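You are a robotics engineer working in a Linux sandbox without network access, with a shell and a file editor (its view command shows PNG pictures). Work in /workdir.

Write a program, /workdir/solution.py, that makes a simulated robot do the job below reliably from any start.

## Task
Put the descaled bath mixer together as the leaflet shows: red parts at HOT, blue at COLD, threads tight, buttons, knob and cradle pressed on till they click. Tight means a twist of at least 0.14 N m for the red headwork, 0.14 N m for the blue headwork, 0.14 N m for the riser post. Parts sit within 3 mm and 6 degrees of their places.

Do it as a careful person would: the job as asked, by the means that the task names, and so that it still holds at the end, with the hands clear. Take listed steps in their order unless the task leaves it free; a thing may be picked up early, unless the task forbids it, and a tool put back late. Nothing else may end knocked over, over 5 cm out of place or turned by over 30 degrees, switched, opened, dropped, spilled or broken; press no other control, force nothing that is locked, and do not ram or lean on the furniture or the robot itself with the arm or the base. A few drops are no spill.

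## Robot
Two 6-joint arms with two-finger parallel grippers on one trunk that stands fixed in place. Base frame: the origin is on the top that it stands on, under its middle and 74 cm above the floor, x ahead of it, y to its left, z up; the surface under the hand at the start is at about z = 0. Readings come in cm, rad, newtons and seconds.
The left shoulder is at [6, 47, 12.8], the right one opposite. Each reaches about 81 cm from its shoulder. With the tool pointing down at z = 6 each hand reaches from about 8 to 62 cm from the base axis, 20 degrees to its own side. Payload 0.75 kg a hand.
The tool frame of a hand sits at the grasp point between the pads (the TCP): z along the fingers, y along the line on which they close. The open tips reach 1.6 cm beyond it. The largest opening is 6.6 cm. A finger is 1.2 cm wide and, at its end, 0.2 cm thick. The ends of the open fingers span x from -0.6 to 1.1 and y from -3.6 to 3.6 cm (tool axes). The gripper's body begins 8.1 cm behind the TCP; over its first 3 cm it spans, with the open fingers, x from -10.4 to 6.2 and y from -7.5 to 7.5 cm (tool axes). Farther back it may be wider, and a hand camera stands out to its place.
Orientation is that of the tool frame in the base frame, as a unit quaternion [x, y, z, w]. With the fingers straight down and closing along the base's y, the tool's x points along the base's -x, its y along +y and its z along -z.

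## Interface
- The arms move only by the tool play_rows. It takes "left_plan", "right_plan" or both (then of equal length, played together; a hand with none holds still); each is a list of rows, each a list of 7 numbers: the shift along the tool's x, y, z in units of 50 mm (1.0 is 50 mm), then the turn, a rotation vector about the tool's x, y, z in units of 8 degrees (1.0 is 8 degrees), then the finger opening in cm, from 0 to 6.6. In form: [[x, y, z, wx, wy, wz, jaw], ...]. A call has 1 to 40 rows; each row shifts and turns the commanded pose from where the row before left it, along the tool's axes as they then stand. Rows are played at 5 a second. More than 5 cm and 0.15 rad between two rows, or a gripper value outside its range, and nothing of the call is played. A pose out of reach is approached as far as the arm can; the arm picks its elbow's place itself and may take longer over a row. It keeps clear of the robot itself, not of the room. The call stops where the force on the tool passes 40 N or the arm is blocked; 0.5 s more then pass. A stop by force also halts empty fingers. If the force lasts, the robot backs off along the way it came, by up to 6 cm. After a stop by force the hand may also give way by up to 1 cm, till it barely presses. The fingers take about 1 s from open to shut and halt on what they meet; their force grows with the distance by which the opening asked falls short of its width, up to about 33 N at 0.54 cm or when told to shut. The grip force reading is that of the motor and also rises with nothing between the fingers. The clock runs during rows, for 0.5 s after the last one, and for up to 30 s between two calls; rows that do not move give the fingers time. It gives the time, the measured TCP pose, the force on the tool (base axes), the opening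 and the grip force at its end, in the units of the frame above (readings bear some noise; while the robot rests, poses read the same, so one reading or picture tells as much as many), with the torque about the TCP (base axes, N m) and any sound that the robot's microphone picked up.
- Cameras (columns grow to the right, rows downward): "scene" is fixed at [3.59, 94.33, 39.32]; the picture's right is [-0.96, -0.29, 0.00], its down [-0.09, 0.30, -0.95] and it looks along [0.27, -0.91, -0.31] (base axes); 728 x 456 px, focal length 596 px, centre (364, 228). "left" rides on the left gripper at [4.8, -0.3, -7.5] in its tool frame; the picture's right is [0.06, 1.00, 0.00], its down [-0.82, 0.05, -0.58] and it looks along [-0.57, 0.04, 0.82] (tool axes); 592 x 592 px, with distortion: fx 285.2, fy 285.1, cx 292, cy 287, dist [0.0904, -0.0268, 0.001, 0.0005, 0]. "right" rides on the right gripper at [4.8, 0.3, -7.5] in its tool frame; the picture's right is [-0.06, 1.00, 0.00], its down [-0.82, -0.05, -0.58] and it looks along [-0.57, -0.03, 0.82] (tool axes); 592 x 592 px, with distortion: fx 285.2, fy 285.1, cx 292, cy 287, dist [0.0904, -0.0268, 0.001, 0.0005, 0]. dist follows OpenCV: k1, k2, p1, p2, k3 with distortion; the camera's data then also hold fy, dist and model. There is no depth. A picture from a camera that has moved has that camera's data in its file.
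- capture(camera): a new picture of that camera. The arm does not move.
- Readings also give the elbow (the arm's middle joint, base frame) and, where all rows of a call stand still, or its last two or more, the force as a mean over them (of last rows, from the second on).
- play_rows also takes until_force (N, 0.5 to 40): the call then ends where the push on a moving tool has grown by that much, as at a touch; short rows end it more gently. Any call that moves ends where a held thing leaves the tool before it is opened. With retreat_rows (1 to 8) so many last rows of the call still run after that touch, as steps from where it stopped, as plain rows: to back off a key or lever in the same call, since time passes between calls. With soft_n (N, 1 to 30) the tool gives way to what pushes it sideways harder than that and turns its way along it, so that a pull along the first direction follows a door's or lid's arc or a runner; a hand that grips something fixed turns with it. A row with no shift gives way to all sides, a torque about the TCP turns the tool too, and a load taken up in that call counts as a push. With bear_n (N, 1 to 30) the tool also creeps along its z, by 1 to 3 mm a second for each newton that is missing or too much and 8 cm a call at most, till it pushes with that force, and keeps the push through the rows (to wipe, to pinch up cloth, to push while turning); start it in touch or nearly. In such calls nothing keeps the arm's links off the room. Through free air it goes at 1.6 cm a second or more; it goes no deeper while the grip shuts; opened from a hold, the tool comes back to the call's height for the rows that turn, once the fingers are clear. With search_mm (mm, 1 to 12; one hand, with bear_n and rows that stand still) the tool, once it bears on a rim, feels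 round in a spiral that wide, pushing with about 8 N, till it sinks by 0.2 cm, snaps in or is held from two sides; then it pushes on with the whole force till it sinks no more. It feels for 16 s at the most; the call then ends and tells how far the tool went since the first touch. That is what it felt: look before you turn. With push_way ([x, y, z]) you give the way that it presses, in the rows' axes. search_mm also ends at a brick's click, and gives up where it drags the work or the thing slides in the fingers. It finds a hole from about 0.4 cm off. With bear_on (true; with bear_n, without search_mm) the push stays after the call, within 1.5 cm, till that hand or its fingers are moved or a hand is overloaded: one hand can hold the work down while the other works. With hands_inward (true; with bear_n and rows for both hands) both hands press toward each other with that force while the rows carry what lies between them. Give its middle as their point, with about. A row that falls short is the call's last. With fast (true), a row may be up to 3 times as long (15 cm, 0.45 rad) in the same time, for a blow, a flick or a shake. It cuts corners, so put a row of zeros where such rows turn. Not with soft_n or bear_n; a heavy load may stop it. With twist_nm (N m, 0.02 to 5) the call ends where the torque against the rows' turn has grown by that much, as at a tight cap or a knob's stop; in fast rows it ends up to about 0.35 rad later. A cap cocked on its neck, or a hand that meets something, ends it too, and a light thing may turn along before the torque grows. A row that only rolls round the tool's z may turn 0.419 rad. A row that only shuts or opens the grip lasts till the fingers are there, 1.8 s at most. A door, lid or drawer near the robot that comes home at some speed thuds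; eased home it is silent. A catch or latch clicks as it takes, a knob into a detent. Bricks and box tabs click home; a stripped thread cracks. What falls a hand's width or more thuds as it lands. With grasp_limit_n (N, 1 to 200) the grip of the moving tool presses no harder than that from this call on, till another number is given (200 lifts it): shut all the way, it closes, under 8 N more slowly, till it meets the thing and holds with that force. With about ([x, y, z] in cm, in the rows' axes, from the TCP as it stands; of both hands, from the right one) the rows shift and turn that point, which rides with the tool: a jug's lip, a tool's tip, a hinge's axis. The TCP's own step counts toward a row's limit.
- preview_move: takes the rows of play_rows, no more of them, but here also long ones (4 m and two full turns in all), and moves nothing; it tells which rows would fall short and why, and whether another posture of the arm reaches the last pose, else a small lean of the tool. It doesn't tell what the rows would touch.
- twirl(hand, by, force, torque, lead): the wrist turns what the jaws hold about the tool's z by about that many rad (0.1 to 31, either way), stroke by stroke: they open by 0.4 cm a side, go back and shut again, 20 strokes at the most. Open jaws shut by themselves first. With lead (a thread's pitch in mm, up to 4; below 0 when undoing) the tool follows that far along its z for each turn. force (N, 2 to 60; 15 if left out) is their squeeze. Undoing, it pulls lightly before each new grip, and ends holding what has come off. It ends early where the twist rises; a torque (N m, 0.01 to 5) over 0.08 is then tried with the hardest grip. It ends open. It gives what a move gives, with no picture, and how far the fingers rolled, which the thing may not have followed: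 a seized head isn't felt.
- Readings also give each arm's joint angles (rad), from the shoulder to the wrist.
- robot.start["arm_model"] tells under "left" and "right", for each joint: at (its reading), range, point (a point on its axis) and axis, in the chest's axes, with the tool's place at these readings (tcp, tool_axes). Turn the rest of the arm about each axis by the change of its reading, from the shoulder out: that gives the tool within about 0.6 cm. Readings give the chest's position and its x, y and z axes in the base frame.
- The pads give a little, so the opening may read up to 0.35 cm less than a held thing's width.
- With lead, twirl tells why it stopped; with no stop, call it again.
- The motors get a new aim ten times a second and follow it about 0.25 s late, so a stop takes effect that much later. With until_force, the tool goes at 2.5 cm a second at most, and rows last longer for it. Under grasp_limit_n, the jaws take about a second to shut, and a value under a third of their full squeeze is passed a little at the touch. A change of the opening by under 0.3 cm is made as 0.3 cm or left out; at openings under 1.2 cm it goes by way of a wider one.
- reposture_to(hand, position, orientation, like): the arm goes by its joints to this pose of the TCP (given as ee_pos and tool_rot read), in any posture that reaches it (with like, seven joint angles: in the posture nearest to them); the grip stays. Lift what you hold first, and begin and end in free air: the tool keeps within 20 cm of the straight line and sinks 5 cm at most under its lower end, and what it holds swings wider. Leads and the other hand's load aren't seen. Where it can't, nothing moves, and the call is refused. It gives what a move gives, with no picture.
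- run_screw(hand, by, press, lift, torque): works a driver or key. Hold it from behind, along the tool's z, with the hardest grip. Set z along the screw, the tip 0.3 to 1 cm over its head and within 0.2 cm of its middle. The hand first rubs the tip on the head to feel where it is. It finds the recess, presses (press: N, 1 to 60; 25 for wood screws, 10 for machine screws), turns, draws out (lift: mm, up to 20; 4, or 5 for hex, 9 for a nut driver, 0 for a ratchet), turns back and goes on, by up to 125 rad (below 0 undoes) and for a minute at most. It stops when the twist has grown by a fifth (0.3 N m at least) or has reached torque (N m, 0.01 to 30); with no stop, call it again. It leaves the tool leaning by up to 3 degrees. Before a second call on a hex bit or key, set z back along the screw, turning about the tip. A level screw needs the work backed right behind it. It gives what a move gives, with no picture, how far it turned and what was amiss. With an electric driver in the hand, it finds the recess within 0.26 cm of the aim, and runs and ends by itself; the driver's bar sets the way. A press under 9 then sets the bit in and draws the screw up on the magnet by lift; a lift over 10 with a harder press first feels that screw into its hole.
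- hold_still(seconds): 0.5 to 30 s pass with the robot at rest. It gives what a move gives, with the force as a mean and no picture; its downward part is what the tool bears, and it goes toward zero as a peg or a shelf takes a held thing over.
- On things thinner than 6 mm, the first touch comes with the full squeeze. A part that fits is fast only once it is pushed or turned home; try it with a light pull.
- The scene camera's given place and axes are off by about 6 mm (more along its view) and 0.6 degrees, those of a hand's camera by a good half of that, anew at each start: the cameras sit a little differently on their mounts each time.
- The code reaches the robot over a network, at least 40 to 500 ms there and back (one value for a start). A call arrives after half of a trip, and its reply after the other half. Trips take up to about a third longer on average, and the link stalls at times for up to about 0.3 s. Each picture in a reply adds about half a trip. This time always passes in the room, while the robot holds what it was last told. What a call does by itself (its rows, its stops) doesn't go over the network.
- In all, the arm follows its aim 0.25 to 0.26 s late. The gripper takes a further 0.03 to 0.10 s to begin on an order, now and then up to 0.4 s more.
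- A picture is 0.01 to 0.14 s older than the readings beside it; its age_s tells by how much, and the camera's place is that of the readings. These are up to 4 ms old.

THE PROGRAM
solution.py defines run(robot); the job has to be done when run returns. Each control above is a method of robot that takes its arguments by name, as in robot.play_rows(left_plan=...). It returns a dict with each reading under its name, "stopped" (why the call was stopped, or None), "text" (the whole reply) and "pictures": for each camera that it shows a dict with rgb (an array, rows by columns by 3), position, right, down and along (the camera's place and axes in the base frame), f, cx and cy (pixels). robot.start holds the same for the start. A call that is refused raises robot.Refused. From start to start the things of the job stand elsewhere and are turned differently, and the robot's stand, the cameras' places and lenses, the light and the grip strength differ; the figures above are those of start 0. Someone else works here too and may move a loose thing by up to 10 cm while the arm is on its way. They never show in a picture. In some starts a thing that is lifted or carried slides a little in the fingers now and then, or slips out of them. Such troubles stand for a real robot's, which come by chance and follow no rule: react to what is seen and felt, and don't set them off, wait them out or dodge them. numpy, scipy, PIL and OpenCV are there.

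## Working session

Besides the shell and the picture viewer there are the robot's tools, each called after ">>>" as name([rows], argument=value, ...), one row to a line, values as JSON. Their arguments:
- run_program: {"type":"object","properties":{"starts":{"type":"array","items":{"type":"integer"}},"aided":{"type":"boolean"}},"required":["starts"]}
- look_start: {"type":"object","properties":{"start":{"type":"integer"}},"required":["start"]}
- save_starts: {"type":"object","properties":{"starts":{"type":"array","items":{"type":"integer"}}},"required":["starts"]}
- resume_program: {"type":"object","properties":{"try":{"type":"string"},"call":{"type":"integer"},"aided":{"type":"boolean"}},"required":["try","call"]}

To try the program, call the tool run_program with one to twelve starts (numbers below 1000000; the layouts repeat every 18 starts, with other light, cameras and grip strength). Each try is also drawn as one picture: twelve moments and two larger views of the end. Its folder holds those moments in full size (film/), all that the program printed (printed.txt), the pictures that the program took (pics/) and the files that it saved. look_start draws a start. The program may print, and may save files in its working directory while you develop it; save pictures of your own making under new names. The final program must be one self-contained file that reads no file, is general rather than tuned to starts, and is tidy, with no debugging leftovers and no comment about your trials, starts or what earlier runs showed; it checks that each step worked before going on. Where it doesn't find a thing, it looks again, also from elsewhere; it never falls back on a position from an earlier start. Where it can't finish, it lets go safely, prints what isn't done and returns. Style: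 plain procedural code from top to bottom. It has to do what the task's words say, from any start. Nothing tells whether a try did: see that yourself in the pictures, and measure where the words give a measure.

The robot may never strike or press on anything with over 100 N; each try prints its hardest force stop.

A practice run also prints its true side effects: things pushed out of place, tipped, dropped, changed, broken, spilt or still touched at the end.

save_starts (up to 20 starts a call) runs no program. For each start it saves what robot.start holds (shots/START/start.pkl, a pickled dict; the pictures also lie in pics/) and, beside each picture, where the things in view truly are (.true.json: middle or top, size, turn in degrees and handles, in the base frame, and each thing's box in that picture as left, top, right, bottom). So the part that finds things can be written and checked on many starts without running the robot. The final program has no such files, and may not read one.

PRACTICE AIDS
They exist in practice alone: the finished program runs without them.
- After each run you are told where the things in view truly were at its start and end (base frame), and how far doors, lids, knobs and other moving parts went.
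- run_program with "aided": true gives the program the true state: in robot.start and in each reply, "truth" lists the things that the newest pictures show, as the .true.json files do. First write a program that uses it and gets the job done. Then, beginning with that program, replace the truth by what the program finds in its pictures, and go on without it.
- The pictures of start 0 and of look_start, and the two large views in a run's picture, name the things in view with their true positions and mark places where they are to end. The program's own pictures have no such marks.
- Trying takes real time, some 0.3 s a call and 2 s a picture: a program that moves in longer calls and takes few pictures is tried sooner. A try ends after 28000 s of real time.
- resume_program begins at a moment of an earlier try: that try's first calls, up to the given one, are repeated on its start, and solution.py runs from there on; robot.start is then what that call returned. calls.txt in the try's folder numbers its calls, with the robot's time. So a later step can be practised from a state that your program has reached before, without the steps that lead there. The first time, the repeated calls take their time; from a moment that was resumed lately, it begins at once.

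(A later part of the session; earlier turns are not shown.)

```bash
cd /workdir && cat src/p3_calib.py src/p4_shapes.py
```

```text
# ---------------------------------------------------------------- pictures and self-calibration

CAL_SPREAD = np.r_[0.02, 0.02, 0.02, 0.07, 0.04, 0.07,
                   1e-5, 0.002, 0.005, 0.012, 0.012, 1e-5,
                   [0.0015] * 6, [0.3] * 3, [0.004] * 3]
VIEW_SPREAD = np.r_[[0.04] * 3, [0.0015] * 3]


def read_pose(hand, reply):
    return vec(*reply[hand + "_ee_pos"]), Rotation.from_quat(reply[hand + "_tool_rot"]).as_matrix()


def picture_pose(picture):
    axes = np.array([picture["right"], picture["down"], picture["along"]]).T
    return vec(*picture["position"]), Rotation.from_matrix(axes).as_matrix()


def read_camera(hand, start):
    picture = start["pictures"][hand]
    height, width = picture["rgb"].shape[:2]
    K = np.array([[picture["f"], 0, picture["cx"]], [0, picture.get("fy", picture["f"]), picture["cy"]], [0, 0, 1]])
    ideal = K.copy()
    ideal[1, 1] = K[0, 0]
    maps = cv2.initUndistortRectifyMap(K, vec(*picture.get("dist", [0] * 5)), None, ideal, (width, height), cv2.CV_32FC1)
    ARM[hand].update(
        mount=chain(inverse(read_pose(hand, start)), picture_pose(picture)), f=K[0, 0], centre=K[:2, 2], maps=maps,
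        inside=(maps[0] > 2) & (maps[0] < width - 3) & (maps[1] > 2) & (maps[1] < height - 3))


def make_view(hand, picture, jaw):
    arm = ARM[hand]
    view = {"hand": hand, "jaw": jaw, "play": arm["play"].copy(),
            "q": solve(hand, chain(picture_pose(picture), inverse(arm["mount"]))),
            "rgb": cv2.remap(picture["rgb"], *arm["maps"], cv2.INTER_CUBIC, borderMode=cv2.BORDER_REPLICATE)}
    view["camera"] = expected_camera(view)
    return view


def expected_camera(view):
    return chain(true_tool(view["hand"], view["q"], view["play"]), camera_mount(view["hand"]))


def project(view, points):
    """Pixels and depths of points that are given in the camera's frame."""
    arm = ARM[view["hand"]]
    depth = np.maximum(points[..., 2], 0.5)
    return arm["f"] * points[..., :2] / depth[..., None] + arm["centre"], depth


def sight(view, pixels):
    """The directions in which pixels look, in the base frame."""
    arm = ARM[view["hand"]]
    flat = (pixels - arm["centre"]) / arm["f"]
    return unit(np.concatenate([flat, np.ones_like(flat[..., :1])], -1) @ view["camera"][1].T)


def find_features(view):
    grey = cv2.cvtColor(view["rgb"], cv2.COLOR_RGB2GRAY)
    free = cv2.erode(clear_pixels(view).astype(np.uint8), np.ones((21, 21), np.uint8))
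    spots, looks = cv2.SIFT_create(1500, contrastThreshold=0.012).detectAndCompute(grey, free)
    view["spots"] = np.array([spot.pt for spot in spots]) - 0.25
    view["looks"] = np.sqrt(looks / looks.sum(1, keepdims=True))


def match_features(a, b):
    alike = a["looks"] @ b["looks"].T
    i, j = np.arange(len(alike)), alike.argmax(1)
    best, mutual = alike[i, j], alike.argmax(0)[j] == i
    alike[i, j] = 0
    good = mutual & (1 - best < 0.64 * (1 - alike.max(1)))
    return i[good], j[good]


def link_features(views, matches, tolerance):
    """Groups the matches that agree with the cameras' places into tracks of one point each."""
    parent = {}

    def root(node):
        while parent.setdefault(node, node) != node:
            node = parent[node]
        return node

    for (a, b), (i, j) in matches.items():
        one, two = sight(views[a], views[a]["spots"][i]), sight(views[b], views[b]["spots"][j])
        base = unit(views[a]["camera"][0] - views[b]["camera"][0])
        n1, n2 = np.cross(one, base), np.cross(two, base)
        miss = (n1 * two).sum(1) / np.sqrt((n1 ** 2 + n2 ** 2).sum(1))
        good = (abs(miss) < tolerance) & ((two - one) @ base > -tolerance) & ((n1 * n2).sum(1) > 0)
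        i, j = i[good], j[good]
        if tolerance > 0.05:
            if len(i) < 12:
                continue
            rays = [local(views[k]["camera"], views[k]["camera"][0] + r[good]) for k, r in ((a, one), (b, two))]
            agree = cv2.findEssentialMat(*[r[:, :2] / r[:, 2:] for r in rays], EYE, cv2.RANSAC, 0.999, 0.0035)[1]
            if agree is None or agree.sum() < 12:
                continue
            i, j = i[agree[:, 0] > 0], j[agree[:, 0] > 0]
        for m, n in zip(i, j):
            parent[root((a, m))] = root((b, n))
    tracks = {}
    for node in list(parent):
        tracks.setdefault(root(node), []).append(node)
    least = 3 if tolerance > 0.005 else 2
    return [track for track in tracks.values() if len(track) >= least and len({k for k, _ in track}) == len(track)]


def calibration_slopes(view):
    """How the camera's pose depends on the calibration of its arm."""
    hand, q = view["hand"], view["q"]
    J = jacobian(hand, q + joint_error(hand, q, view["play"]), view["camera"][0])
    R = true_tool(hand, q, view["play"])[1]
    return np.hstack([J, J * weight_torques(hand, q), J * view["play"], block_diag(R, R)])


def adjust_bundle(views, tracks, rounds, widest):
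    """Fits the cameras' poses, the points seen and both arms' calibrations to the tracks."""
    seen = np.array([k for track in tracks for k, _ in track])
    which = np.array([n for n, track in enumerate(tracks) for _ in track])
    pixels = np.array([views[k]["spots"][i] for track in tracks for k, i in track])
    f = np.array([ARM[view["hand"]]["f"] for view in views])[seen, None]
    flat = (pixels - np.array([ARM[view["hand"]]["centre"] for view in views])[seen]) / f
    count, size = len(views), 30.0
    middle = np.mean([view["camera"][0] for view in views], 0)

    def cameras():
        return ((np.array([view["camera"][0] for view in views])[seen] - middle) / size,
                np.array([view["camera"][1] for view in views])[seen])

    def total(index, values, length):
        out = np.zeros((length,) + values.shape[1:])
        np.add.at(out, index, values)
        return out

    C, R = cameras()
    rays = unit(np.einsum("nij,nj->ni", R, np.c_[flat, np.ones(len(flat))]))
    first = np.unique(which, return_index=True)[1]
    guesses = C[first, None] + rays[first, None] * np.geomspace(0.25, 15, 16)[:, None]
    miss = total(which, norm(unit(guesses[which] - C[:, None]) - rays[:, None]), len(tracks))
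    X = unit(np.c_[guesses[np.arange(len(tracks)), miss.argmin(1)], np.ones(len(tracks))])
    for turn in range(rounds):
        C, R = cameras()
        w = X[which, :3] - C * X[which, 3:]
        y = np.einsum("nji,nj->ni", R, w)
        y[:, 2] = np.maximum(y[:, 2], 1e-3)
        error = f * (y[:, :2] / y[:, 2:] - flat)
        slope = np.concatenate([np.eye(2) / y[:, 2, None, None], -(y[:, :2] / y[:, 2:] ** 2)[:, :, None]], 2)
        slope = f[:, None] * slope @ R.transpose(0, 2, 1)
        width = max(0.6, widest * 0.7 ** turn)
        weight = 1 / np.sqrt(width ** 2 + (error ** 2).sum(1))[:, None, None]
        Jc = weight * np.concatenate([-slope * X[which, 3, None, None] / size, np.cross(slope, w[:, None])], 2)
        Jp = weight * np.concatenate([slope, -slope @ C[:, :, None]], 2)
        r = weight * error[:, :, None]
        JcT, JpT = Jc.transpose(0, 2, 1), Jp.transpose(0, 2, 1)
        give = np.linalg.inv(total(which, JpT @ Jp, len(X)) + 1e4 * X[:, :, None] * X[:, None] + 10 * np.eye(4))
        pull = total(which, JpT @ r, len(X))
        B, BG = np.zeros((2, count, 6, len(X), 4))
        B[seen, :, which] = JcT @ Jp
        BG[seen, :, which] = JcT @ Jp @ give[which]
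        B, BG = B.reshape(6 * count, -1), BG.reshape(6 * count, -1)
        spread = np.tile(CAL_SPREAD, 2)
        H = block_diag(block_diag(*total(seen, JcT @ Jc, count)) - BG @ B.T, np.diag(spread ** -2))
        g = np.r_[total(seen, JcT @ r, count).ravel() - BG @ pull.ravel(),
                  np.concatenate([ARM[hand]["cal"] for hand in HANDS]) / spread ** 2]
        for k, view in enumerate(views):
            A, at = np.zeros((6, len(g))), 6 * count + 24 * HANDS.index(view["hand"])
            A[:, 6 * k:6 * k + 6], A[:, at:at + 24] = np.eye(6), -calibration_slopes(view)
            A /= VIEW_SPREAD[:, None]
            H += A.T @ A
            g += A.T @ (gap(view["camera"], expected_camera(view)) / VIEW_SPREAD)
        for k, hand in enumerate(HANDS):
            if "mount_seen" in ARM[hand]:
                at = slice(6 * count + 24 * k + 18, 6 * count + 24 * k + 24)
                value, firmness = ARM[hand]["mount_seen"]
                H[at, at] += firmness
                g[at] += firmness @ (ARM[hand]["cal"][18:] - value)
        step = -np.linalg.solve(H, g)
        X = unit(X - (give @ (pull + (B.T @ step[:6 * count]).reshape(-1, 4, 1)))[:, :, 0])
        for view, part in zip(views, step[:6 * count].reshape(-1, 6)):
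            view["camera"] = nudged(view["camera"], part)
        for hand, part in zip(HANDS, step[6 * count:].reshape(2, -1)):
            ARM[hand]["cal"] = ARM[hand]["cal"] + part
    sure = (np.bincount(which, norm(error) < 1.2) >= 3) & (X[:, 3] > 0.3)
    JOB["cloud"] = middle + size * X[sure, :3] / X[sure, 3:]
    return np.bincount(seen[norm(error) < 1.2], minlength=count)


def calibrate(views):
    """Finds the arms' errors from what the pictures have in common; tells each picture's support."""
    for view in views:
        if "spots" not in view:
            find_features(view)
    matches = {(a, b): match_features(views[a], views[b]) for a in range(len(views)) for b in range(a)}
    for tolerance, rounds, widest in ((0.2, 16, 30), (0.015, 10, 6), (0.004, 8, 3)):
        tracks = link_features(views, matches, tolerance)
        if len(tracks) < 30:
            return np.zeros(len(views))
        support = adjust_bundle(views, tracks, rounds, widest)
        for hand in HANDS:
            if "mount_seen" not in ARM[hand]:
                sight_fingers(hand, [view for view in views if view["hand"] == hand])
    for view in views:
        del view["clear"]
    return support


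SURVEY = ((13, 30, 29, 0, -5, 0), (19, 37, 27, -90, 5, 10), (27, 33, 30, 0, -12, -12), (37, 40, 28, -60, -5, 0),
          (41, 30, 29, 30, -15, 0), (40, 25, 27, 122, -5, -8), (29, 13, 28, 80, 0, 0), (21, 7, 29, 5, -8, 0),
          (29, 13, 29, -65, -5, 5))


def survey_poses(hand):
    """Views over the hand's half of the table that also work all of its joints."""
    s = np.sign(ARM[hand]["shoulder"][1])
    return [camera_at(hand, vec(x, s * y, z), *np.radians([s * yaw, lean, s * side]))
            for x, y, z, yaw, lean, side in SURVEY]


# ---------------------------------------------------------------- shapes
# A shape is a mesh of small quads.  A profile runs from the bottom, up the outside and into the bore,
# as rows of radius, height and the stuff of the band that follows.

BRASS, CHROME, RED, BLUE, WHITE, WOOD, MAT, BLACK, BORE = range(9)
MAT_TOP, BOARD_TOP = 0.8, 2.0


def circle(sides):
    turns = np.arange(sides) * 2 * np.pi / sides
    return np.c_[np.cos(turns), np.sin(turns)]


def polygon(corners, step):
    return np.vstack([np.linspace(a, b, int(norm(b - a) / step + 0.993), endpoint=False)
                      for a, b in zip(corners, np.roll(corners, -1, 0))])


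def lathe(profile, pose=ORIGIN, outline=circle(24), step=0.4):
    rows = np.array([(*row, 0)[:3] for row in profile], float)
    size = vec(norm(outline).max(), 1)
    counts = (norm(np.diff(rows[:, :2], axis=0) * size) / step + 0.993).astype(int)
    fine = np.vstack([np.linspace(a, b, n, endpoint=False) for a, b, n in zip(rows, rows[1:], counts)] + [rows[-1]])
    stuff = np.repeat(rows[:-1, 2], counts).astype(int)
    grid = carry(pose, np.dstack([fine[:, None, :1] * outline, np.repeat(fine[:, 1:2], len(outline), 1)]))
    beside = np.roll(grid, -1, 1)
    quads = np.stack([grid[:-1], beside[:-1], beside[1:], grid[1:]], 2).reshape(-1, 4, 3)
    faces = np.arange(len(quads)).reshape(len(stuff), -1)
    ends = np.vstack([np.stack(pair, 2).reshape(-1, 2, 3) for pair in ((grid[1:-1], beside[1:-1]), (grid[:-1], grid[1:]))])
    sides = np.vstack([np.stack(pair, 2).reshape(-1, 2) for pair in ((faces[:-1], faces[1:]), (np.roll(faces, 1, 1), faces))])
    normals = unit(np.cross(quads[:, 2] - quads[:, 0], quads[:, 3] - quads[:, 1]))
    stuff = np.repeat(stuff, len(outline))
    bent = (normals[sides[:, 0]] * normals[sides[:, 1]]).sum(1) < 0.72
    return {"quads": quads, "normals": normals, "stuff": stuff, "ends": ends, "sides": sides,
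            "crisp": bent & (stuff[sides[:, 0]] < BLACK) | (stuff[sides[:, 0]] != stuff[sides[:, 1]])}


def along(start, way):
    return vec(*start), swing(UP, unit(vec(*way)))


def tube(points, radius, sides=16):
    points = np.array(points, float)
    return [lathe([(radius, 0, CHROME), (radius, norm(b - a))], along(a, b - a), circle(sides))
            for a, b in zip(points, points[1:])]


def block(low, high, stuff, step):
    (x0, y0, z0), (x1, y1, z1) = low, high
    corners = np.array([(1, 1), (-1, 1), (-1, -1), (1, -1)]) * vec(x1 - x0, y1 - y0) / 2
    return lathe([(0, z0, stuff), (1, z0, stuff), (1, z1, stuff), (0, z1)], (vec(x0 + x1, y0 + y1, 0) / 2, EYE),
                 polygon(corners, step), 2 * step)


def moved(shape, pose):
    return dict(shape, quads=carry(pose, shape["quads"]), ends=carry(pose, shape["ends"]),
                normals=shape["normals"] @ pose[1].T)


def joined(*shapes):
    firsts = np.cumsum([0] + [len(shape["quads"]) for shape in shapes])
    whole = {key: np.concatenate([shape[key] for shape in shapes]) for key in ("quads", "normals", "stuff", "ends", "crisp")}
    whole["sides"] = np.vstack([shape["sides"] + first for shape, first in zip(shapes, firsts)])
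    quads = whole["quads"]
    whole["centres"] = quads.mean(1)
    outside = whole["centres"] + 0.7 * whole["normals"]
    whole["open"] = (cKDTree(whole["centres"]).query(outside)[0] > 0.5) | (whole["stuff"] == BLACK)
    whole["slab"] = (whole["stuff"] == (MAT if MAT in whole["stuff"] else WOOD))
    whole["areas"] = norm(np.cross(quads[:, 2] - quads[:, 0], quads[:, 3] - quads[:, 1])) / 2
    return whole


def copies(shapes, count):
    return [moved(shape, (np.zeros(3), rot_z(2 * np.pi * k / count))) for k in range(count) for shape in shapes]


def jumper_shape():
    return joined(lathe([(0, 0, BLACK), (0.88, 0, BLACK), (0.88, 0.3, BRASS), (0.9, 0.5, BRASS), (0.3, 0.5, BRASS),
                         (0.3, 2.88, BRASS), (0.2, 3.0, BRASS), (0, 3.0)]))


def piston_shape():
    return joined(lathe([(0, 0, BRASS), (0.68, 0, BRASS), (0.8, 0.13, BRASS), (0.8, 0.43, BLACK), (0.8, 0.78, BRASS),
                         (0.8, 2.42, BLACK), (0.8, 2.77, BRASS), (0.8, 3.07, BRASS), (0.68, 3.2, BRASS), (0, 3.2)]))


def headwork_shape(colour):
    return joined(
        lathe([(0.38, 0.5, BORE), (0.38, 0, BRASS), (0.92, 0, BRASS), (1.0, 0.8)]),
        lathe([(0.6, 0.8, BRASS), (1.5, 0.8, BRASS), (1.5, 2.0, BRASS), (0.6, 2.0)], ORIGIN, polygon(circle(6), 0.3)),
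        lathe([(0.88, 2.0, BRASS), (0.92, 2.2, colour), (0.92, 3.12, colour), (0.4, 3.12, BRASS), (0.4, 6.72, BRASS),
               (0.3, 6.8, BRASS), (0, 6.8)]))


def shroud_shape():
    return joined(lathe([(1.0, 2.7, BORE), (1.85, 1.3, BORE), (1.9, 0, CHROME), (2.06, 0, CHROME), (1.97, 0.9, CHROME),
                         (1.9, 1.7, CHROME), (1.54, 2.46, CHROME), (1.0, 3.1, CHROME), (0.48, 3.1, BLACK), (0.48, 2.8, BLACK),
                         (0, 2.8)]))


def handle_shape():
    spoke = lathe([(0.34, 0.9, CHROME), (0.32, 1.78, CHROME), (0.52, 2.3, CHROME), (0.55, 2.5, CHROME), (0.28, 2.8, CHROME),
                   (0, 2.8)], along((0, 0, 1.2), (1, 0, 0)), circle(12))
    hub = lathe([(0, 0.5, BLACK), (0.44, 0.5, BLACK), (0.44, 0, CHROME), (0.95, 0, CHROME), (1.08, 1.6, CHROME),
                 (0.96, 2.0, CHROME), (0.44, 2.0, BLACK), (0.44, 1.5, BLACK), (0, 1.5)])
    return joined(hub, *copies([spoke], 4))


def button_shape(colour):
    return joined(lathe([(0, 0.5, BORE), (0.42, 0.5, BORE), (0.42, 0, CHROME), (1.04, 0, CHROME), (1.04, 0.44, colour),
                         (1.05, 1.1, colour), (0.92, 1.4, colour), (0, 1.4)]))


def knob_shape():
    return joined(lathe([(0, 0.8, BORE), (0.35, 0.8, BORE), (0.35, 0, WHITE), (1.0, 0, WHITE), (1.07, 1.72, WHITE),
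                         (0.82, 2.2, WHITE), (0, 2.2)]))


def riser_shape():
    return joined(lathe([(0, 0.9, BORE), (1.3, 0.9, BORE), (1.3, 0, CHROME), (1.78, 0, CHROME), (1.78, 1.2, CHROME),
                         (1.6, 1.45, CHROME), (1.32, 2.2, CHROME), (0.7, 3.2, CHROME), (0.7, 8.4, CHROME), (0.9, 8.85, CHROME),
                         (0.9, 9.5, CHROME), (0.4, 9.5, BRASS), (0.4, 10.6, BRASS), (0.3, 10.7, BRASS), (0, 10.7)]))


def cradle_shape():
    prong = [(0, 1.8), (0.95, 1.85), (1.48, 2.3), (1.48, 3.55), (2.02, 4.47)]
    forks = [piece for side in (-1, 1) for piece in tube([(3.8, side * y, z) for y, z in prong], 0.28, 10)]
    hub = lathe([(0.42, 0.5, BORE), (0.42, 0, CHROME), (0.9, 0, CHROME), (0.9, 1.78, CHROME), (0.7, 2.0, CHROME), (0, 2.0)])
    return joined(hub, *copies(forks + [block((0.6, -0.42, 1.7), (3.6, 0.42, 2.0), CHROME, 0.3)], 2))


def handset_shape():
    """The grip lies along x, and the head hangs at its -x end."""
    grip = lathe([(0.63, -7.6, CHROME), (0.63, -5.7, CHROME), (1.12, -5.7, CHROME), (1.28, -5.3, CHROME), (1.1, -4.95, WHITE),
                  (1.1, 5.9, CHROME), (1.28, 6.25, CHROME), (1.12, 6.64, CHROME), (0.8, 6.64, BRASS), (0.8, 8.15, BRASS),
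                  (0, 8.15)], along((0, 0, 0), (1, 0, 0)))
    head = lathe([(0, -3.4, CHROME), (2.5, -3.4, CHROME), (2.62, -2.95, CHROME), (1.23, -2.25, CHROME), (0.68, -1.5, CHROME),
                  (0.63, -1.1)], (vec(-9.1, 0, 0), EYE))
    return joined(grip, head, *tube([(-7.6, 0, 0), (-8.65, 0, -0.15), (-9.1, 0, -1.1)], 0.63))


def mixer_shape():
    """COLD is at +x and the spout points to -y."""
    port = lathe([(2.6, 2, CHROME), (2.6, 2.35, CHROME), (1.35, 3.15, CHROME), (1.35, 4.15, CHROME), (2.05, 5.7, CHROME),
                  (2.05, 8.47, CHROME), (1.06, 8.47, BORE), (1.06, 6, BORE), (0, 6)], (vec(9, 0, 0), EYE))
    centre = lathe([(1.2, 4.2, CHROME), (1.96, 4.8, CHROME), (1.96, 8.27, CHROME), (1.23, 8.27, BRASS), (1.23, 9.08, BRASS),
                    (0.94, 9.08, BORE), (0.94, 7, BORE), (0, 7)])
    pin = lathe([(0.8, 7, CHROME), (0.8, 8.1, CHROME), (0.29, 8.1, BRASS), (0.29, 9.2, BRASS), (0, 9.2)],
                (vec(0, -5.6, 0), EYE), circle(16))
    spout = tube([(0, -1.8, 5.7), (0, -6.7, 6.3), (0, -8.1, 6.0), (0, -8.85, 4.55)], 1.05)
    board = block((-13.5, -7.68, 0), (13.5, 5.3, BOARD_TOP), WOOD, 1)
    return joined(centre, pin, board, *spout, *copies([port] + tube([(2, 0, 5.74), (7, 0, 5.74)], 1.1), 2))


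def mat_shape(width, *fittings):
    return joined(block((-10.5, -width / 2, 0), (10.5, width / 2, MAT_TOP), MAT, 1), *fittings)


def pegged_mat_shape():
    return mat_shape(20, *[lathe([(0.3, 0.8, WOOD), (0.3, 2, WOOD), (0, 2)], (vec(7.5, y, 0), EYE), circle(8))
                           for y in (-1.5, 5.5)])


def blocked_mat_shape():
    return mat_shape(24, *[block((5.5, y - 0.4, 0.8), (9.5, y + 0.4, 4.3), WOOD, 0.5) for y in (-5.8, 1.9)])
```

```bash
cd /workdir && cat src/p5_fit.py src/p6_find.py
```

```text
# ---------------------------------------------------------------- fitting shapes to pictures

FINGER_EDGES = (((0.83, 0.15, 1.6), (1.57, 1.66, -2.0), 14), ((-0.16, 0, 1.6), (-2.31, 0.58, -4.5), 20),
                ((0.83, 0, 1.6), (-0.16, 0, 1.6), 6))
FINGER_HULLS = (((0.83, 0, 1.6), (-0.16, 0, 1.6), (0.83, 0.15, 1.6), (2.1, 0.57, -4.4), (2.1, 2.66, -4.4),
                 (-3.2, 0.8, -7), (-3.2, 2.7, -7)),
                ((2.1, 0.57, -4.4), (2.1, 2.7, -4.4), (3.1, 0.7, -5.3), (3.1, 2.7, -5.3), (2.8, 0.7, -7.5), (2.8, 2.9, -7.5),
                 (-3.2, 0.8, -7), (-3.2, 2.9, -7), (-3.2, 0.3, -8.1), (-3.2, 2.9, -8.1)))


def on_finger(points, side, opening):
    return (np.array(points, float) + vec(0, opening / 2, 0)) * vec(1, side, 1)


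def clear_pixels(view):
    """Where the picture shows the room, not the hand's own fingers."""
    if "clear" not in view:
        hidden = np.uint8(~ARM[view["hand"]]["inside"])
        for hull in FINGER_HULLS:
            for side in (-1, 1):
                pixels = project(view, local(camera_mount(view["hand"]), on_finger(hull, side, view["jaw"])))[0]
                cv2.fillConvexPoly(hidden, cv2.convexHull(np.int32(pixels.round())), 1)
        view["clear"] = cv2.dilate(hidden, np.ones((5, 5), np.uint8)) == 0
    return view["clear"]


def pick(image, pixels):
    """The image's values at these pixels; zero outside it."""
    x, y = np.moveaxis(np.int32(pixels + 0.5), -1, 0)
    inside = (x >= 0) & (y >= 0) & (x < image.shape[1]) & (y < image.shape[0])
    values = image[y * inside, x * inside]
    values[~inside] = 0
    return values


def draw(view, shape, pose):
    """For each pixel, one more than the number of the quad seen there; and which quads face the camera."""
    seen = chain(inverse(view["camera"]), pose)
    pixels, depth = project(view, carry(seen, shape["quads"]))
    sightlines = shape["centres"] - inverse(seen)[0]
    front = (sightlines * shape["normals"]).sum(1) < 0
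    order = np.flatnonzero(front & (shape["stuff"] != WOOD) & (shape["stuff"] != MAT) & (depth.min(1) > 1))
    order = order[np.argsort(-depth[order].mean(1))]
    image = np.zeros(view["rgb"].shape[:2], np.uint16)
    for number, corners in zip(order.tolist(), np.int32(pixels[order] * 16)):
        cv2.fillConvexPoly(image, corners, number + 1, shift=4)
    return image, front, np.r_[1e3, depth.mean(1)]


def outline_points(view, shape, pose):
    """The shape's visible edges: their numbers, middles in the picture, normals there and lengths."""
    image, front, depths = draw(view, shape, pose)
    one, two = front[shape["sides"]].T
    edges = np.flatnonzero((one != two) | (shape["crisp"] & one))
    ends, depth = project(view, local(view["camera"], carry(pose, shape["ends"][edges])))
    middle, way = ends.mean(1), ends[:, 1] - ends[:, 0]
    across = unit(way[:, ::-1] * vec(1, -1))
    cover = np.max([depths[pick(image, middle + k * across)] for k in (-1, 0, 1)], 0)
    good = (depth.min(1) > 2) & (depth.mean(1) < cover + 0.3) & (norm(way) > 0.7)
    for k in (-2, 2):
        good &= pick(clear_pixels(view), middle + k * across)
    return edges[good], middle[good], across[good], norm(way)[good]


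def edge_peaks(rgb, middles, across, reach):
    """Searches across each edge; gives the offsets of the steps in colour there, and how clear they are."""
    offsets = np.arange(-reach - 1, reach + 1.1, 0.5)
    beside = across[:, ::-1] * vec(1, -1)
    lines = [middles[:, None] + offsets[:, None] * across[:, None] + k * beside[:, None] for k in (-1.5, 0, 1.5)]
    lines = [cv2.remap(rgb, np.float32(line), None, cv2.INTER_CUBIC).astype(np.float32) for line in lines]
    mean = cv2.blur(sum(lines) / 3, (3, 1))
    step = norm(mean[:, 2:] - mean[:, :-2]) - norm(lines[2] - lines[0])[:, 1:-1] / 6
    step /= 5 + 0.06 * mean[:, 1:-1].mean(2)
    left, mid, right = step[:, :-2], step[:, 1:-1], step[:, 2:]
    clear = np.where((mid > left) & (mid >= right) & (mid > 0), mid ** 2 / (1 + mid ** 2), 0)
    where = offsets[2:-2] + 0.25 * (right - left) / np.maximum(2 * mid - left - right, 1e-6)
    best = np.argsort(-clear, 1)[:, :3 + int(reach / 2)]
    return np.take_along_axis(where, best, 1), np.take_along_axis(clear, best, 1)


def pixel_slopes(view, points, across):
    """How fast points move across their edges in the picture as they move in the base frame."""
    C, R = view["camera"]
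    p = local(view["camera"], points)
    slopes = np.c_[across, -(across * p[:, :2]).sum(1) / p[:, 2]] / p[:, 2:]
    return ARM[view["hand"]]["f"] * slopes @ R.T


def weigh_peaks(where, clear, expected, width):
    """For each edge: how far its peaks lie from where it is expected, and how much to trust that."""
    miss = where - expected[:, None]
    share = clear * np.exp(-0.5 * (miss / width[:, None]) ** 2)
    total = share.sum(1)
    return (share * miss).sum(1) / (total + 1e-9), total / (total + 0.25)


def fit(shape, pose, views, spread, reaches=(0.3, 0.12), prior=None, shake=0.04):
    """Moves a shape onto the edges in the pictures.

    spread is how far (shift, turn) it may well lie from the prior pose, reaches how far each pass searches,
    shake how far each picture may be off by itself.  Gives the pose, the share of its edges that were found,
    and the pose's covariance.
    """
    prior = pose if prior is None else prior
    firmness = np.diag(np.array(spread, float) ** -2) if np.ndim(spread) == 1 else np.linalg.inv(spread)
    for reach in reaches:
        found = []
        for view in views:
            edges, middles, across, lengths = outline_points(view, shape, pose)
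            if len(edges) < 8:
                continue
            points = carry(pose, shape["ends"][edges].mean(1))
            slopes = pixel_slopes(view, points, across)
            scale = norm(slopes)
            peaks = edge_peaks(view["rgb"], middles, across, int(np.clip(1.6 * reach * np.median(scale), 3, 30)))
            found.append((np.c_[slopes, np.cross(points - pose[0], slopes)], scale, np.minimum(lengths, 8) / 8, *peaks))
        if not found:
            return pose, 0.0, np.linalg.inv(firmness)
        step, own = np.zeros(6), np.zeros((len(found), 3))
        for shrink in np.geomspace(0.7, 0.25, 7):
            H, g, hit, keep = firmness.copy(), firmness @ (gap(prior, pose) - step), 0, []
            for (J, scale, size, where, clear), shift in zip(found, own):
                width = np.maximum(shrink * reach * scale, 0.7)
                miss, trust = weigh_peaks(where, clear, J @ step + J[:, :3] @ shift, width)
                weighted = J.T * size * trust / (0.5 * width.mean()) ** 2
                Hv, gv = weighted @ J, weighted @ (miss + J[:, :3] @ shift)
                give = np.linalg.inv(Hv[:3, :3] + EYE / shake ** 2)
                H += Hv - Hv[:, :3] @ give @ Hv[:3]
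                g += gv - Hv[:, :3] @ give @ gv[:3]
                hit += size @ trust
                keep.append((give, Hv[:3], gv[:3]))
            change = np.linalg.solve(H, g)
            step += change
            own = [give @ (gv - Hv @ change) for give, Hv, gv in keep]
        pose = nudged(pose, step)
    return pose, hit / sum(item[2].sum() for item in found), np.linalg.inv(H)


def sight_fingers(hand, views):
    """Finds where the camera sits on its hand from the outline of the open fingers."""
    arm = ARM[hand]
    rgb = np.maximum(np.median([view["rgb"] for view in views], 0), 60).astype(np.uint8)
    ends = np.vstack([np.stack([line[1:-2], line[2:-1]], 1) for line in (np.linspace(a, b, n + 3) for a, b, n in FINGER_EDGES)])
    ends = np.vstack([on_finger(ends, side, views[0]["jaw"]) for side in (-1, 1)])
    value, firmness = arm["cal"][18:], np.diag(CAL_SPREAD[18:] ** -2)
    for reach in (20, 10, 5, 3):
        view = {"hand": hand, "camera": nudged(arm["mount"], value)}
        pixels = project(view, local(view["camera"], ends))[0]
        across = unit((pixels[:, 1] - pixels[:, 0])[:, ::-1] * vec(1, -1))
        where, clear = edge_peaks(rgb, pixels.mean(1), across, reach)
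        clear *= (clear > 0.6) & pick(arm["inside"], pixels.mean(1))[:, None]
        slopes = -pixel_slopes(view, ends.mean(1), across)
        J, step = np.c_[slopes, np.cross(ends.mean(1) - view["camera"][0], slopes)], np.zeros(6)
        for width in np.geomspace(0.6 * reach, 0.25 * reach, 4):
            miss, trust = weigh_peaks(where, clear, J @ step, np.full(len(J), width))
            H = J.T * trust @ J / (0.7 * width) ** 2
            step += np.linalg.solve(H + firmness, J.T @ (trust * miss) / (0.7 * width) ** 2 - firmness @ (value + step))
        value = value + step
    if trust.mean() > 0.35:
        arm["mount_seen"] = value, H + firmness
    dbg("fingers", hand, value[:3], np.degrees(value[3:]), trust.mean())  #DEV


# ---------------------------------------------------------------- finding things
# Colours are taken relative to the table's, as log red/green, log blue/green and log brightness.
# For each stuff: their means, their spreads and their correlations.

COLOURS = (((0.16, -0.57, -0.52), (0.134, 0.358, 0.45), (-0.85, -0.92, 0.78)),
           ((-0.05, 0.17, -0.19), (0.045, 0.056, 0.33), (-0.79, -0.45, 0.21)),
           ((1.01, 0.06, -0.63), (0.397, 0.102, 0.39), (-0.29, -0.82, 0.59)),
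           ((-0.55, 0.76, -0.58), (0.252, 0.189, 0.35), (-0.81, 0.20, -0.58)),
           ((-0.08, 0.18, 0.26), (0.037, 0.049, 0.17), (-0.86, -0.73, 0.73)),
           ((0.01, -0.01, -0.05), (0.039, 0.048, 0.19), (-0.83, -0.71, 0.67)),
           ((0.24, -0.10, -0.75), (0.045, 0.055, 0.26), (-0.85, -0.53, 0.47)),
           ((-0.02, 0.16, -2.22), (0.123, 0.150, 0.81), (-0.67, -0.08, -0.10)))
GROUND = BORE
CELL = 0.4
TABLE = vec(4, -58), vec(58, 58)

# For each kind of thing: its shape, how often it repeats round its axis (0: round), the tilts at which it rests.
KINDS = {
    "pegged mat": (pegged_mat_shape(), 1, (0,)),
    "blocked mat": (blocked_mat_shape(), 1, (0,)),
    "mixer": (mixer_shape(), 1, (0,)),
    "piston": (piston_shape(), 0, (0, 90)),
    "jumper": (jumper_shape(), 0, (0, 104)),
    "red headwork": (headwork_shape(RED), 6, (0, 90, 100)),
    "blue headwork": (headwork_shape(BLUE), 6, (0, 90, 100)),
    "shroud": (shroud_shape(), 0, (0, 20, 96, 180)),
    "handle": (handle_shape(), 4, (0, 180)),
    "knob": (knob_shape(), 0, (0, 90, 180)),
    "red button": (button_shape(RED), 0, (0, 90, 180)),
    "blue button": (button_shape(BLUE), 0, (0, 90, 180)),
    "riser": (riser_shape(), 0, (0, 96)),
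    "cradle": (cradle_shape(), 2, (0, 75, 180)),
    "handset": (handset_shape(), 1, (0, 60, -60))}
SLABS = ("pegged mat", "blocked mat", "mixer")
THINGS = []


def new_thing(kind, pose):
    return {"kind": kind, "shape": KINDS[kind][0], "pose": pose}


def points_of(thing):
    return carry(thing["pose"], thing["shape"]["centres"])


def middle_of(thing):
    points = points_of(thing)
    return (points.min(0) + points.max(0)) / 2


def ground_height(points, margin=0.0):
    """The height of the table, mat or board under each point."""
    height = np.zeros(points.shape[:-1])
    for thing in THINGS:
        if thing["kind"] in SLABS:
            slab = thing["shape"]["quads"][thing["shape"]["slab"]].reshape(-1, 3)
            p = local(thing["pose"], points)[..., :2]
            inside = ((p > slab.min(0)[:2] - margin) & (p < slab.max(0)[:2] + margin)).all(-1)
            height = np.maximum(height, inside * slab[:, 2].max())
    return height


def find_leaflet():
    """Stands a wall where most of the points seen high over the table lie in one leaning plane."""
    cloud = JOB["cloud"][(JOB["cloud"][:, 2] > 3) & (norm(JOB["cloud"]) < 90)]
    if len(cloud) < 20:
        return
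    a, b, c = cloud[np.random.default_rng(0).integers(len(cloud), size=(3, 500))]
    normals = unit(np.cross(b - a, c - a))
    on = (abs(normals @ cloud.T - (normals * a).sum(1, keepdims=True)) < 0.4) & (abs(normals[:, 2:] - 0.45) < 0.4)
    sheet = cloud[on[on.sum(1).argmax()]]
    if len(sheet) < 20:
        return
    normal = np.linalg.svd(sheet - sheet.mean(0))[2][2]
    normal *= np.sign(normal[2])
    R = rot_z(np.arctan2(-normal[1], -normal[0]))
    lean = np.arcsin(normal[2])
    low, high = np.percentile(sheet @ R[:, 1], (2, 98)) + vec(-5, 5)
    wall = moved(block((0, low, 0), (0.5, high, 29), WHITE, 0.5), (np.zeros(3), rot_y(lean)))
    shape = joined(wall, block((0.5, low, 0), (18, high, 1), WHITE, 0.5))
    THINGS.append({"kind": "leaflet", "shape": shape, "pose": (-R[:, 0] * (sheet.mean(0) @ normal) / np.cos(lean), R)})


def tints(rgb):
    return np.log(rgb + np.float32(6)) @ np.float32([[1, 0, 1 / 3], [-1, -1, 1 / 3], [0, 1, 1 / 3]])


def learn_table_colour(hand, views):
    grid = np.mgrid[16:42, -50:51, 0:1].reshape(3, -1).T
    seen = []
    for view in views:
        pixels = project(view, local(view["camera"], grid))[0]
        seen.append(tints(pick(view["rgb"], pixels[pick(clear_pixels(view), pixels)])))
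    seen = np.vstack(seen)
    ARM[hand]["wood"] = np.median(seen[seen[:, 2] > np.median(seen[:, 2])], 0)


def chances(view):
    """For each pixel of the halved picture, how well it goes with each stuff and with the ground."""
    if "chances" not in view:
        colours = tints(cv2.pyrDown(view["rgb"])) - ARM[view["hand"]]["wood"]
        odds = []
        for mean, spread, (ab, ac, bc) in COLOURS:
            cov = np.array([[1, ab, ac], [ab, 1, bc], [ac, bc, 1]]) * np.outer(spread, spread)
            miss = (colours - np.float32(mean)) @ np.float32(np.linalg.cholesky(np.linalg.inv(cov)))
            odds.append((1 + (miss ** 2).sum(-1) / 5) ** -4 / np.sqrt(np.linalg.det(cov)))
        p = np.dstack(odds + [odds[WOOD] + odds[MAT]]) / sum(odds)[..., None]
        p[..., CHROME] += 0.7 * p[..., WHITE]
        p[..., WHITE] += 0.3 * p[..., CHROME]
        view["chances"] = np.uint8(255 * np.minimum(p, 1))
    return view["chances"]


def gather_evidence(views, low, high):
    """For each cell of a box over the table, the chances of each stuff, as a mean over the pictures."""
    axes = [np.arange(a, b, CELL, dtype=np.float32) for a, b in zip(low, high)]
    plane = np.dstack(np.meshgrid(*axes, [0], indexing="ij"))
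    volume = np.zeros((32,) + plane.shape[:2] + (GROUND + 1,), np.uint8)
    for level in range(len(volume)):
        total, count = np.zeros(volume.shape[1:], np.float32), np.full(plane.shape[:2], 0.1, np.float32)
        for view in views:
            seen = local(view["camera"], plane + UP * level * CELL)
            pixels = project(view, seen)[0]
            weight = np.float32(pick(clear_pixels(view), pixels) * np.minimum(1, (27 / norm(seen)) ** 4))
            total += weight[..., None] * cv2.remap(chances(view), np.float32(pixels / 2), None, cv2.INTER_LINEAR)
            count += weight
        volume[level] = total / count[..., None]
    return volume, plane


def telling(shape, R):
    """How much the colour of each quad tells; steep chrome mirrors the table."""
    level = shape["normals"] @ R[2] > 0.5
    return np.where(level, vec(1, 1, 1, 1, 1, 0, 1, 1, 0)[shape["stuff"]], vec(1, 0.2, 1, 1, 1, 0, 1, 0, 0)[shape["stuff"]])


def sample(weights, count):
    return np.searchsorted(np.cumsum(weights) / weights.sum(), (np.arange(count) + 0.5) / count)


def template(shape, R):
    """For a shape resting in this turn: its origin, and the cells (level, x, y, stuff) on it and round it."""
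    points, normals = shape["centres"] @ R.T, shape["normals"] @ R.T
    origin = -np.r_[(points.min(0) + points.max(0))[:2] / 2, (shape["quads"] @ R[2]).min()]
    stuff, up = shape["stuff"], normals[:, 2]
    weights = shape["areas"] * telling(shape, R) * np.maximum(up + 0.3, 0) * shape["open"]
    body = sample(weights / np.sqrt(np.bincount(stuff, weights) + 0.1)[stuff], 120)
    outer = shape["open"] & (up > -0.5) & ((up < 0.5) | (stuff != MAT)) & (stuff != WOOD)
    halo = sample(shape["areas"] * outer, 80)
    spots = np.vstack([points[body], points[halo] + 0.8 * normals[halo]]) + origin
    stuff = np.r_[stuff[body], np.full(len(halo), WOOD if MAT in stuff else GROUND)]
    return origin, np.c_[np.int32(np.round(np.maximum(spots[:, 2], 0) / CELL)), np.int32(np.round(spots[:, :2] / CELL)), stuff]


def resting_turns(kind):
    shape, repeats, tilts = KINDS[kind]
    turns = []
    for tilt in tilts:
        R = rot_x(np.radians(tilt))
        span = 2 * np.pi if tilt % 180 else 2 * np.pi / repeats if repeats else 0
        step = min(0.5, 1.5 / np.ptp(shape["centres"] @ R.T, axis=0)[:2].max())
        yaws = np.arange(-0.7, 0.7, step) if "mat" in kind else np.linspace(0, span, int(span / step) + 1, endpoint=False)
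        turns += [rot_z(yaw) @ R for yaw in yaws]
    return np.array(turns)


def likely_poses(kind, volume, plane):
    """Yields, place after place, the poses at which the evidence looks most like this kind of thing."""
    shape = KINDS[kind][0]
    stuffs = [s for s in set(shape["stuff"]) if s not in (WOOD, BORE)]
    levels = 8 + int(shape["centres"][:, 2].max() / CELL)
    signs = cv2.blur(np.float32(volume[:levels, :, :, stuffs].sum(-1).max(0)), (3, 3))
    floor = ground_height(plane)
    known = [thing for thing in THINGS if "mat" not in thing["kind"]]
    if known and kind not in SLABS:
        signs *= solid(known).query(plane + UP * (floor[..., None] + 1), distance_upper_bound=1)[0] > 0.6
    xs, ys = np.nonzero(signs > 50)
    levels = np.int32(floor[xs, ys] / CELL + 0.5)
    turns, steps = resting_turns(kind), np.array(volume.strides)
    templates = [template(shape, R) for R in turns]
    scores = np.zeros((len(turns), len(xs)))
    for k, (_, cells) in enumerate(templates):
        seen = volume.take((np.c_[levels, xs, ys] @ steps[:3])[:, None] + cells @ steps, mode="clip")
        groups = np.float32(cells[:, 3:] == np.unique(cells[:, 3]))
        scores[k] = np.exp(np.log(seen @ groups / groups.sum(0) / 255 + 0.02) @ groups.mean(0))
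    ways = turns[:, :, [2, 0] if KINDS[kind][1] in (1, 2) else [2]]
    while len(xs) and scores.max() > 0:
        best, n = scores.max(), scores.max(0).argmax()
        near = np.hypot(xs - xs[n], ys - ys[n]) * CELL < 2
        here, poses = scores * near, []
        while len(poses) < 5 and here.max() > 0.75 * best:
            k, n = np.unravel_index(here.argmax(), here.shape)
            poses.append((plane[xs[n], ys[n]] + UP * levels[n] * CELL + templates[k][0], turns[k]))
            dbg("likely", kind, poses[-1][0], turns[k][:, 2], here[k, n], level=3)  #DEV
            here[(ways * ways[k]).sum(1).min(1) > 0.95] = 0
        scores[:, near] = 0
        yield poses


def best_views(thing, views, count):
    """The pictures that show the most of a thing."""
    points = points_of(thing)[::9]
    worth = []
    for view in views:
        pixels, depth = project(view, local(view["camera"], points))
        worth.append(pick(clear_pixels(view), pixels).mean() ** 2 / norm(points.mean(0) - view["camera"][0]))
    return [views[k] for k in np.argsort(worth)[::-1][:count] if worth[k] > 0.1 * max(worth)]


def colour_match(thing, views):
    """How far the pixels that a thing would cover have its colours."""
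    shape = thing["shape"]
    stuff, worth = shape["stuff"], telling(shape, thing["pose"][1])
    quads, seen = [np.zeros(0, int)], [np.zeros(0)]
    for view in views:
        image = (draw(view, shape, thing["pose"])[0] * clear_pixels(view))[::2, ::2]
        quads.append(image[image > 0] - 1)
        seen.append(chances(view)[image > 0, stuff[quads[-1]]] / 255)
    quads = np.concatenate(quads)
    counts = np.bincount(stuff[quads], worth[quads], BORE + 1)
    means = np.bincount(stuff[quads], worth[quads] * np.concatenate(seen), BORE + 1) / (counts + 1e-9)
    vague = np.isin(np.arange(BORE + 1), (CHROME, BLACK))
    doubt = np.maximum(1 - means / np.where(vague, 0.4, 0.55), 0) * counts / (counts + np.where(vague, 60, 15))
    return np.prod(1 - 0.8 * doubt)


def settle(thing, views, spread, reaches, count=6):
    """Fits a thing to the pictures and judges how well it matches them."""
    views = best_views(thing, views, count)
    thing["pose"], edges, thing["cov"] = fit(thing["shape"], thing["pose"], views, spread, reaches)
    colours = 1 if "mat" in thing["kind"] else colour_match(thing, views)
    thing["match"] = edges * colours
    thing["detail"] = edges, colours, len(views)  #DEV
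    return thing


def solid(things):
    """A search tree of the things' points that stand above the ground."""
    return cKDTree(np.vstack([points_of(thing)[~thing["shape"]["slab"]] for thing in things]))


def overlap(a, b):
    if (a["kind"] in SLABS) != (b["kind"] in SLABS) and "mixer" not in (a["kind"], b["kind"]):
        return False
    small, large = sorted((a, b), key=lambda thing: thing["shape"]["areas"].sum())
    return np.median(cKDTree(points_of(large)).query(points_of(small)[::5])[0]) < (3 if "mat" in a["kind"] else 0.55)


def find(kinds, views, low, high):
    """Looks for one thing of each kind listed and adds those found to THINGS; gives the kinds not found."""
    volume, plane = gather_evidence(views, low, high)
    wanted, guesses = list(kinds), []

    def accept(thing, least):
        taken = any(overlap(thing, other) for other in THINGS)
        dbg("guess", thing["kind"], middle_of(thing), thing["match"], np.array(thing["detail"]), taken, level=3)  #DEV
        if thing["kind"] in wanted and thing["match"] > least and not taken:
            wanted.remove(thing["kind"])
            THINGS.append(settle(thing, views, [0.3] * 3 + [0.15] * 3, (0.2, 0.1), 10))

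    for kind in sorted(set(kinds), key=lambda kind: (-KINDS[kind][0]["areas"].sum(), kind)):
        tilt = 0.02 if kind in SLABS else 0.25
        for _, poses in zip(range(3 + 2 * kinds.count(kind)), likely_poses(kind, volume, plane)):
            tries = [settle(new_thing(kind, pose), views, [0.6] * 3 + [tilt, tilt, 0.2], (0.7, 0.35, 0.15), 5) for pose in poses]
            guesses.append(max(tries, key=lambda thing: thing["match"]))
            accept(guesses[-1], 0.6)
            if kind not in wanted:
                break
    for thing in sorted(guesses, key=lambda thing: -thing["match"]):
        accept(thing, 0.42)
    return wanted


def level_world(views):
    """Corrects the calibrated frame so that the mats and the board lie at height zero."""
    feet = np.vstack([carry(thing["pose"], vec((-7, 0, 0), (7, 0, 0))) for thing in THINGS if thing["kind"] in SLABS])
    firm = np.vstack([np.c_[feet[:, :2], np.ones(len(feet))], 5 * EYE[:2]])
    a, b, c = np.linalg.lstsq(firm, np.r_[feet[:, 2], 0, 0], rcond=None)[0]
    dbg("level", a, b, c, feet[:, 2] - firm[:-2] @ vec(a, b, c))  #DEV
    JOB["level"] = -c * UP, swing(unit(vec(-a, -b, 1)), UP)
    for thing in THINGS:
        thing["pose"] = chain(JOB["level"], thing["pose"])
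    for view in views:
        view["camera"] = chain(JOB["level"], view["camera"])
    JOB["cloud"] = carry(JOB["level"], JOB["cloud"])
```

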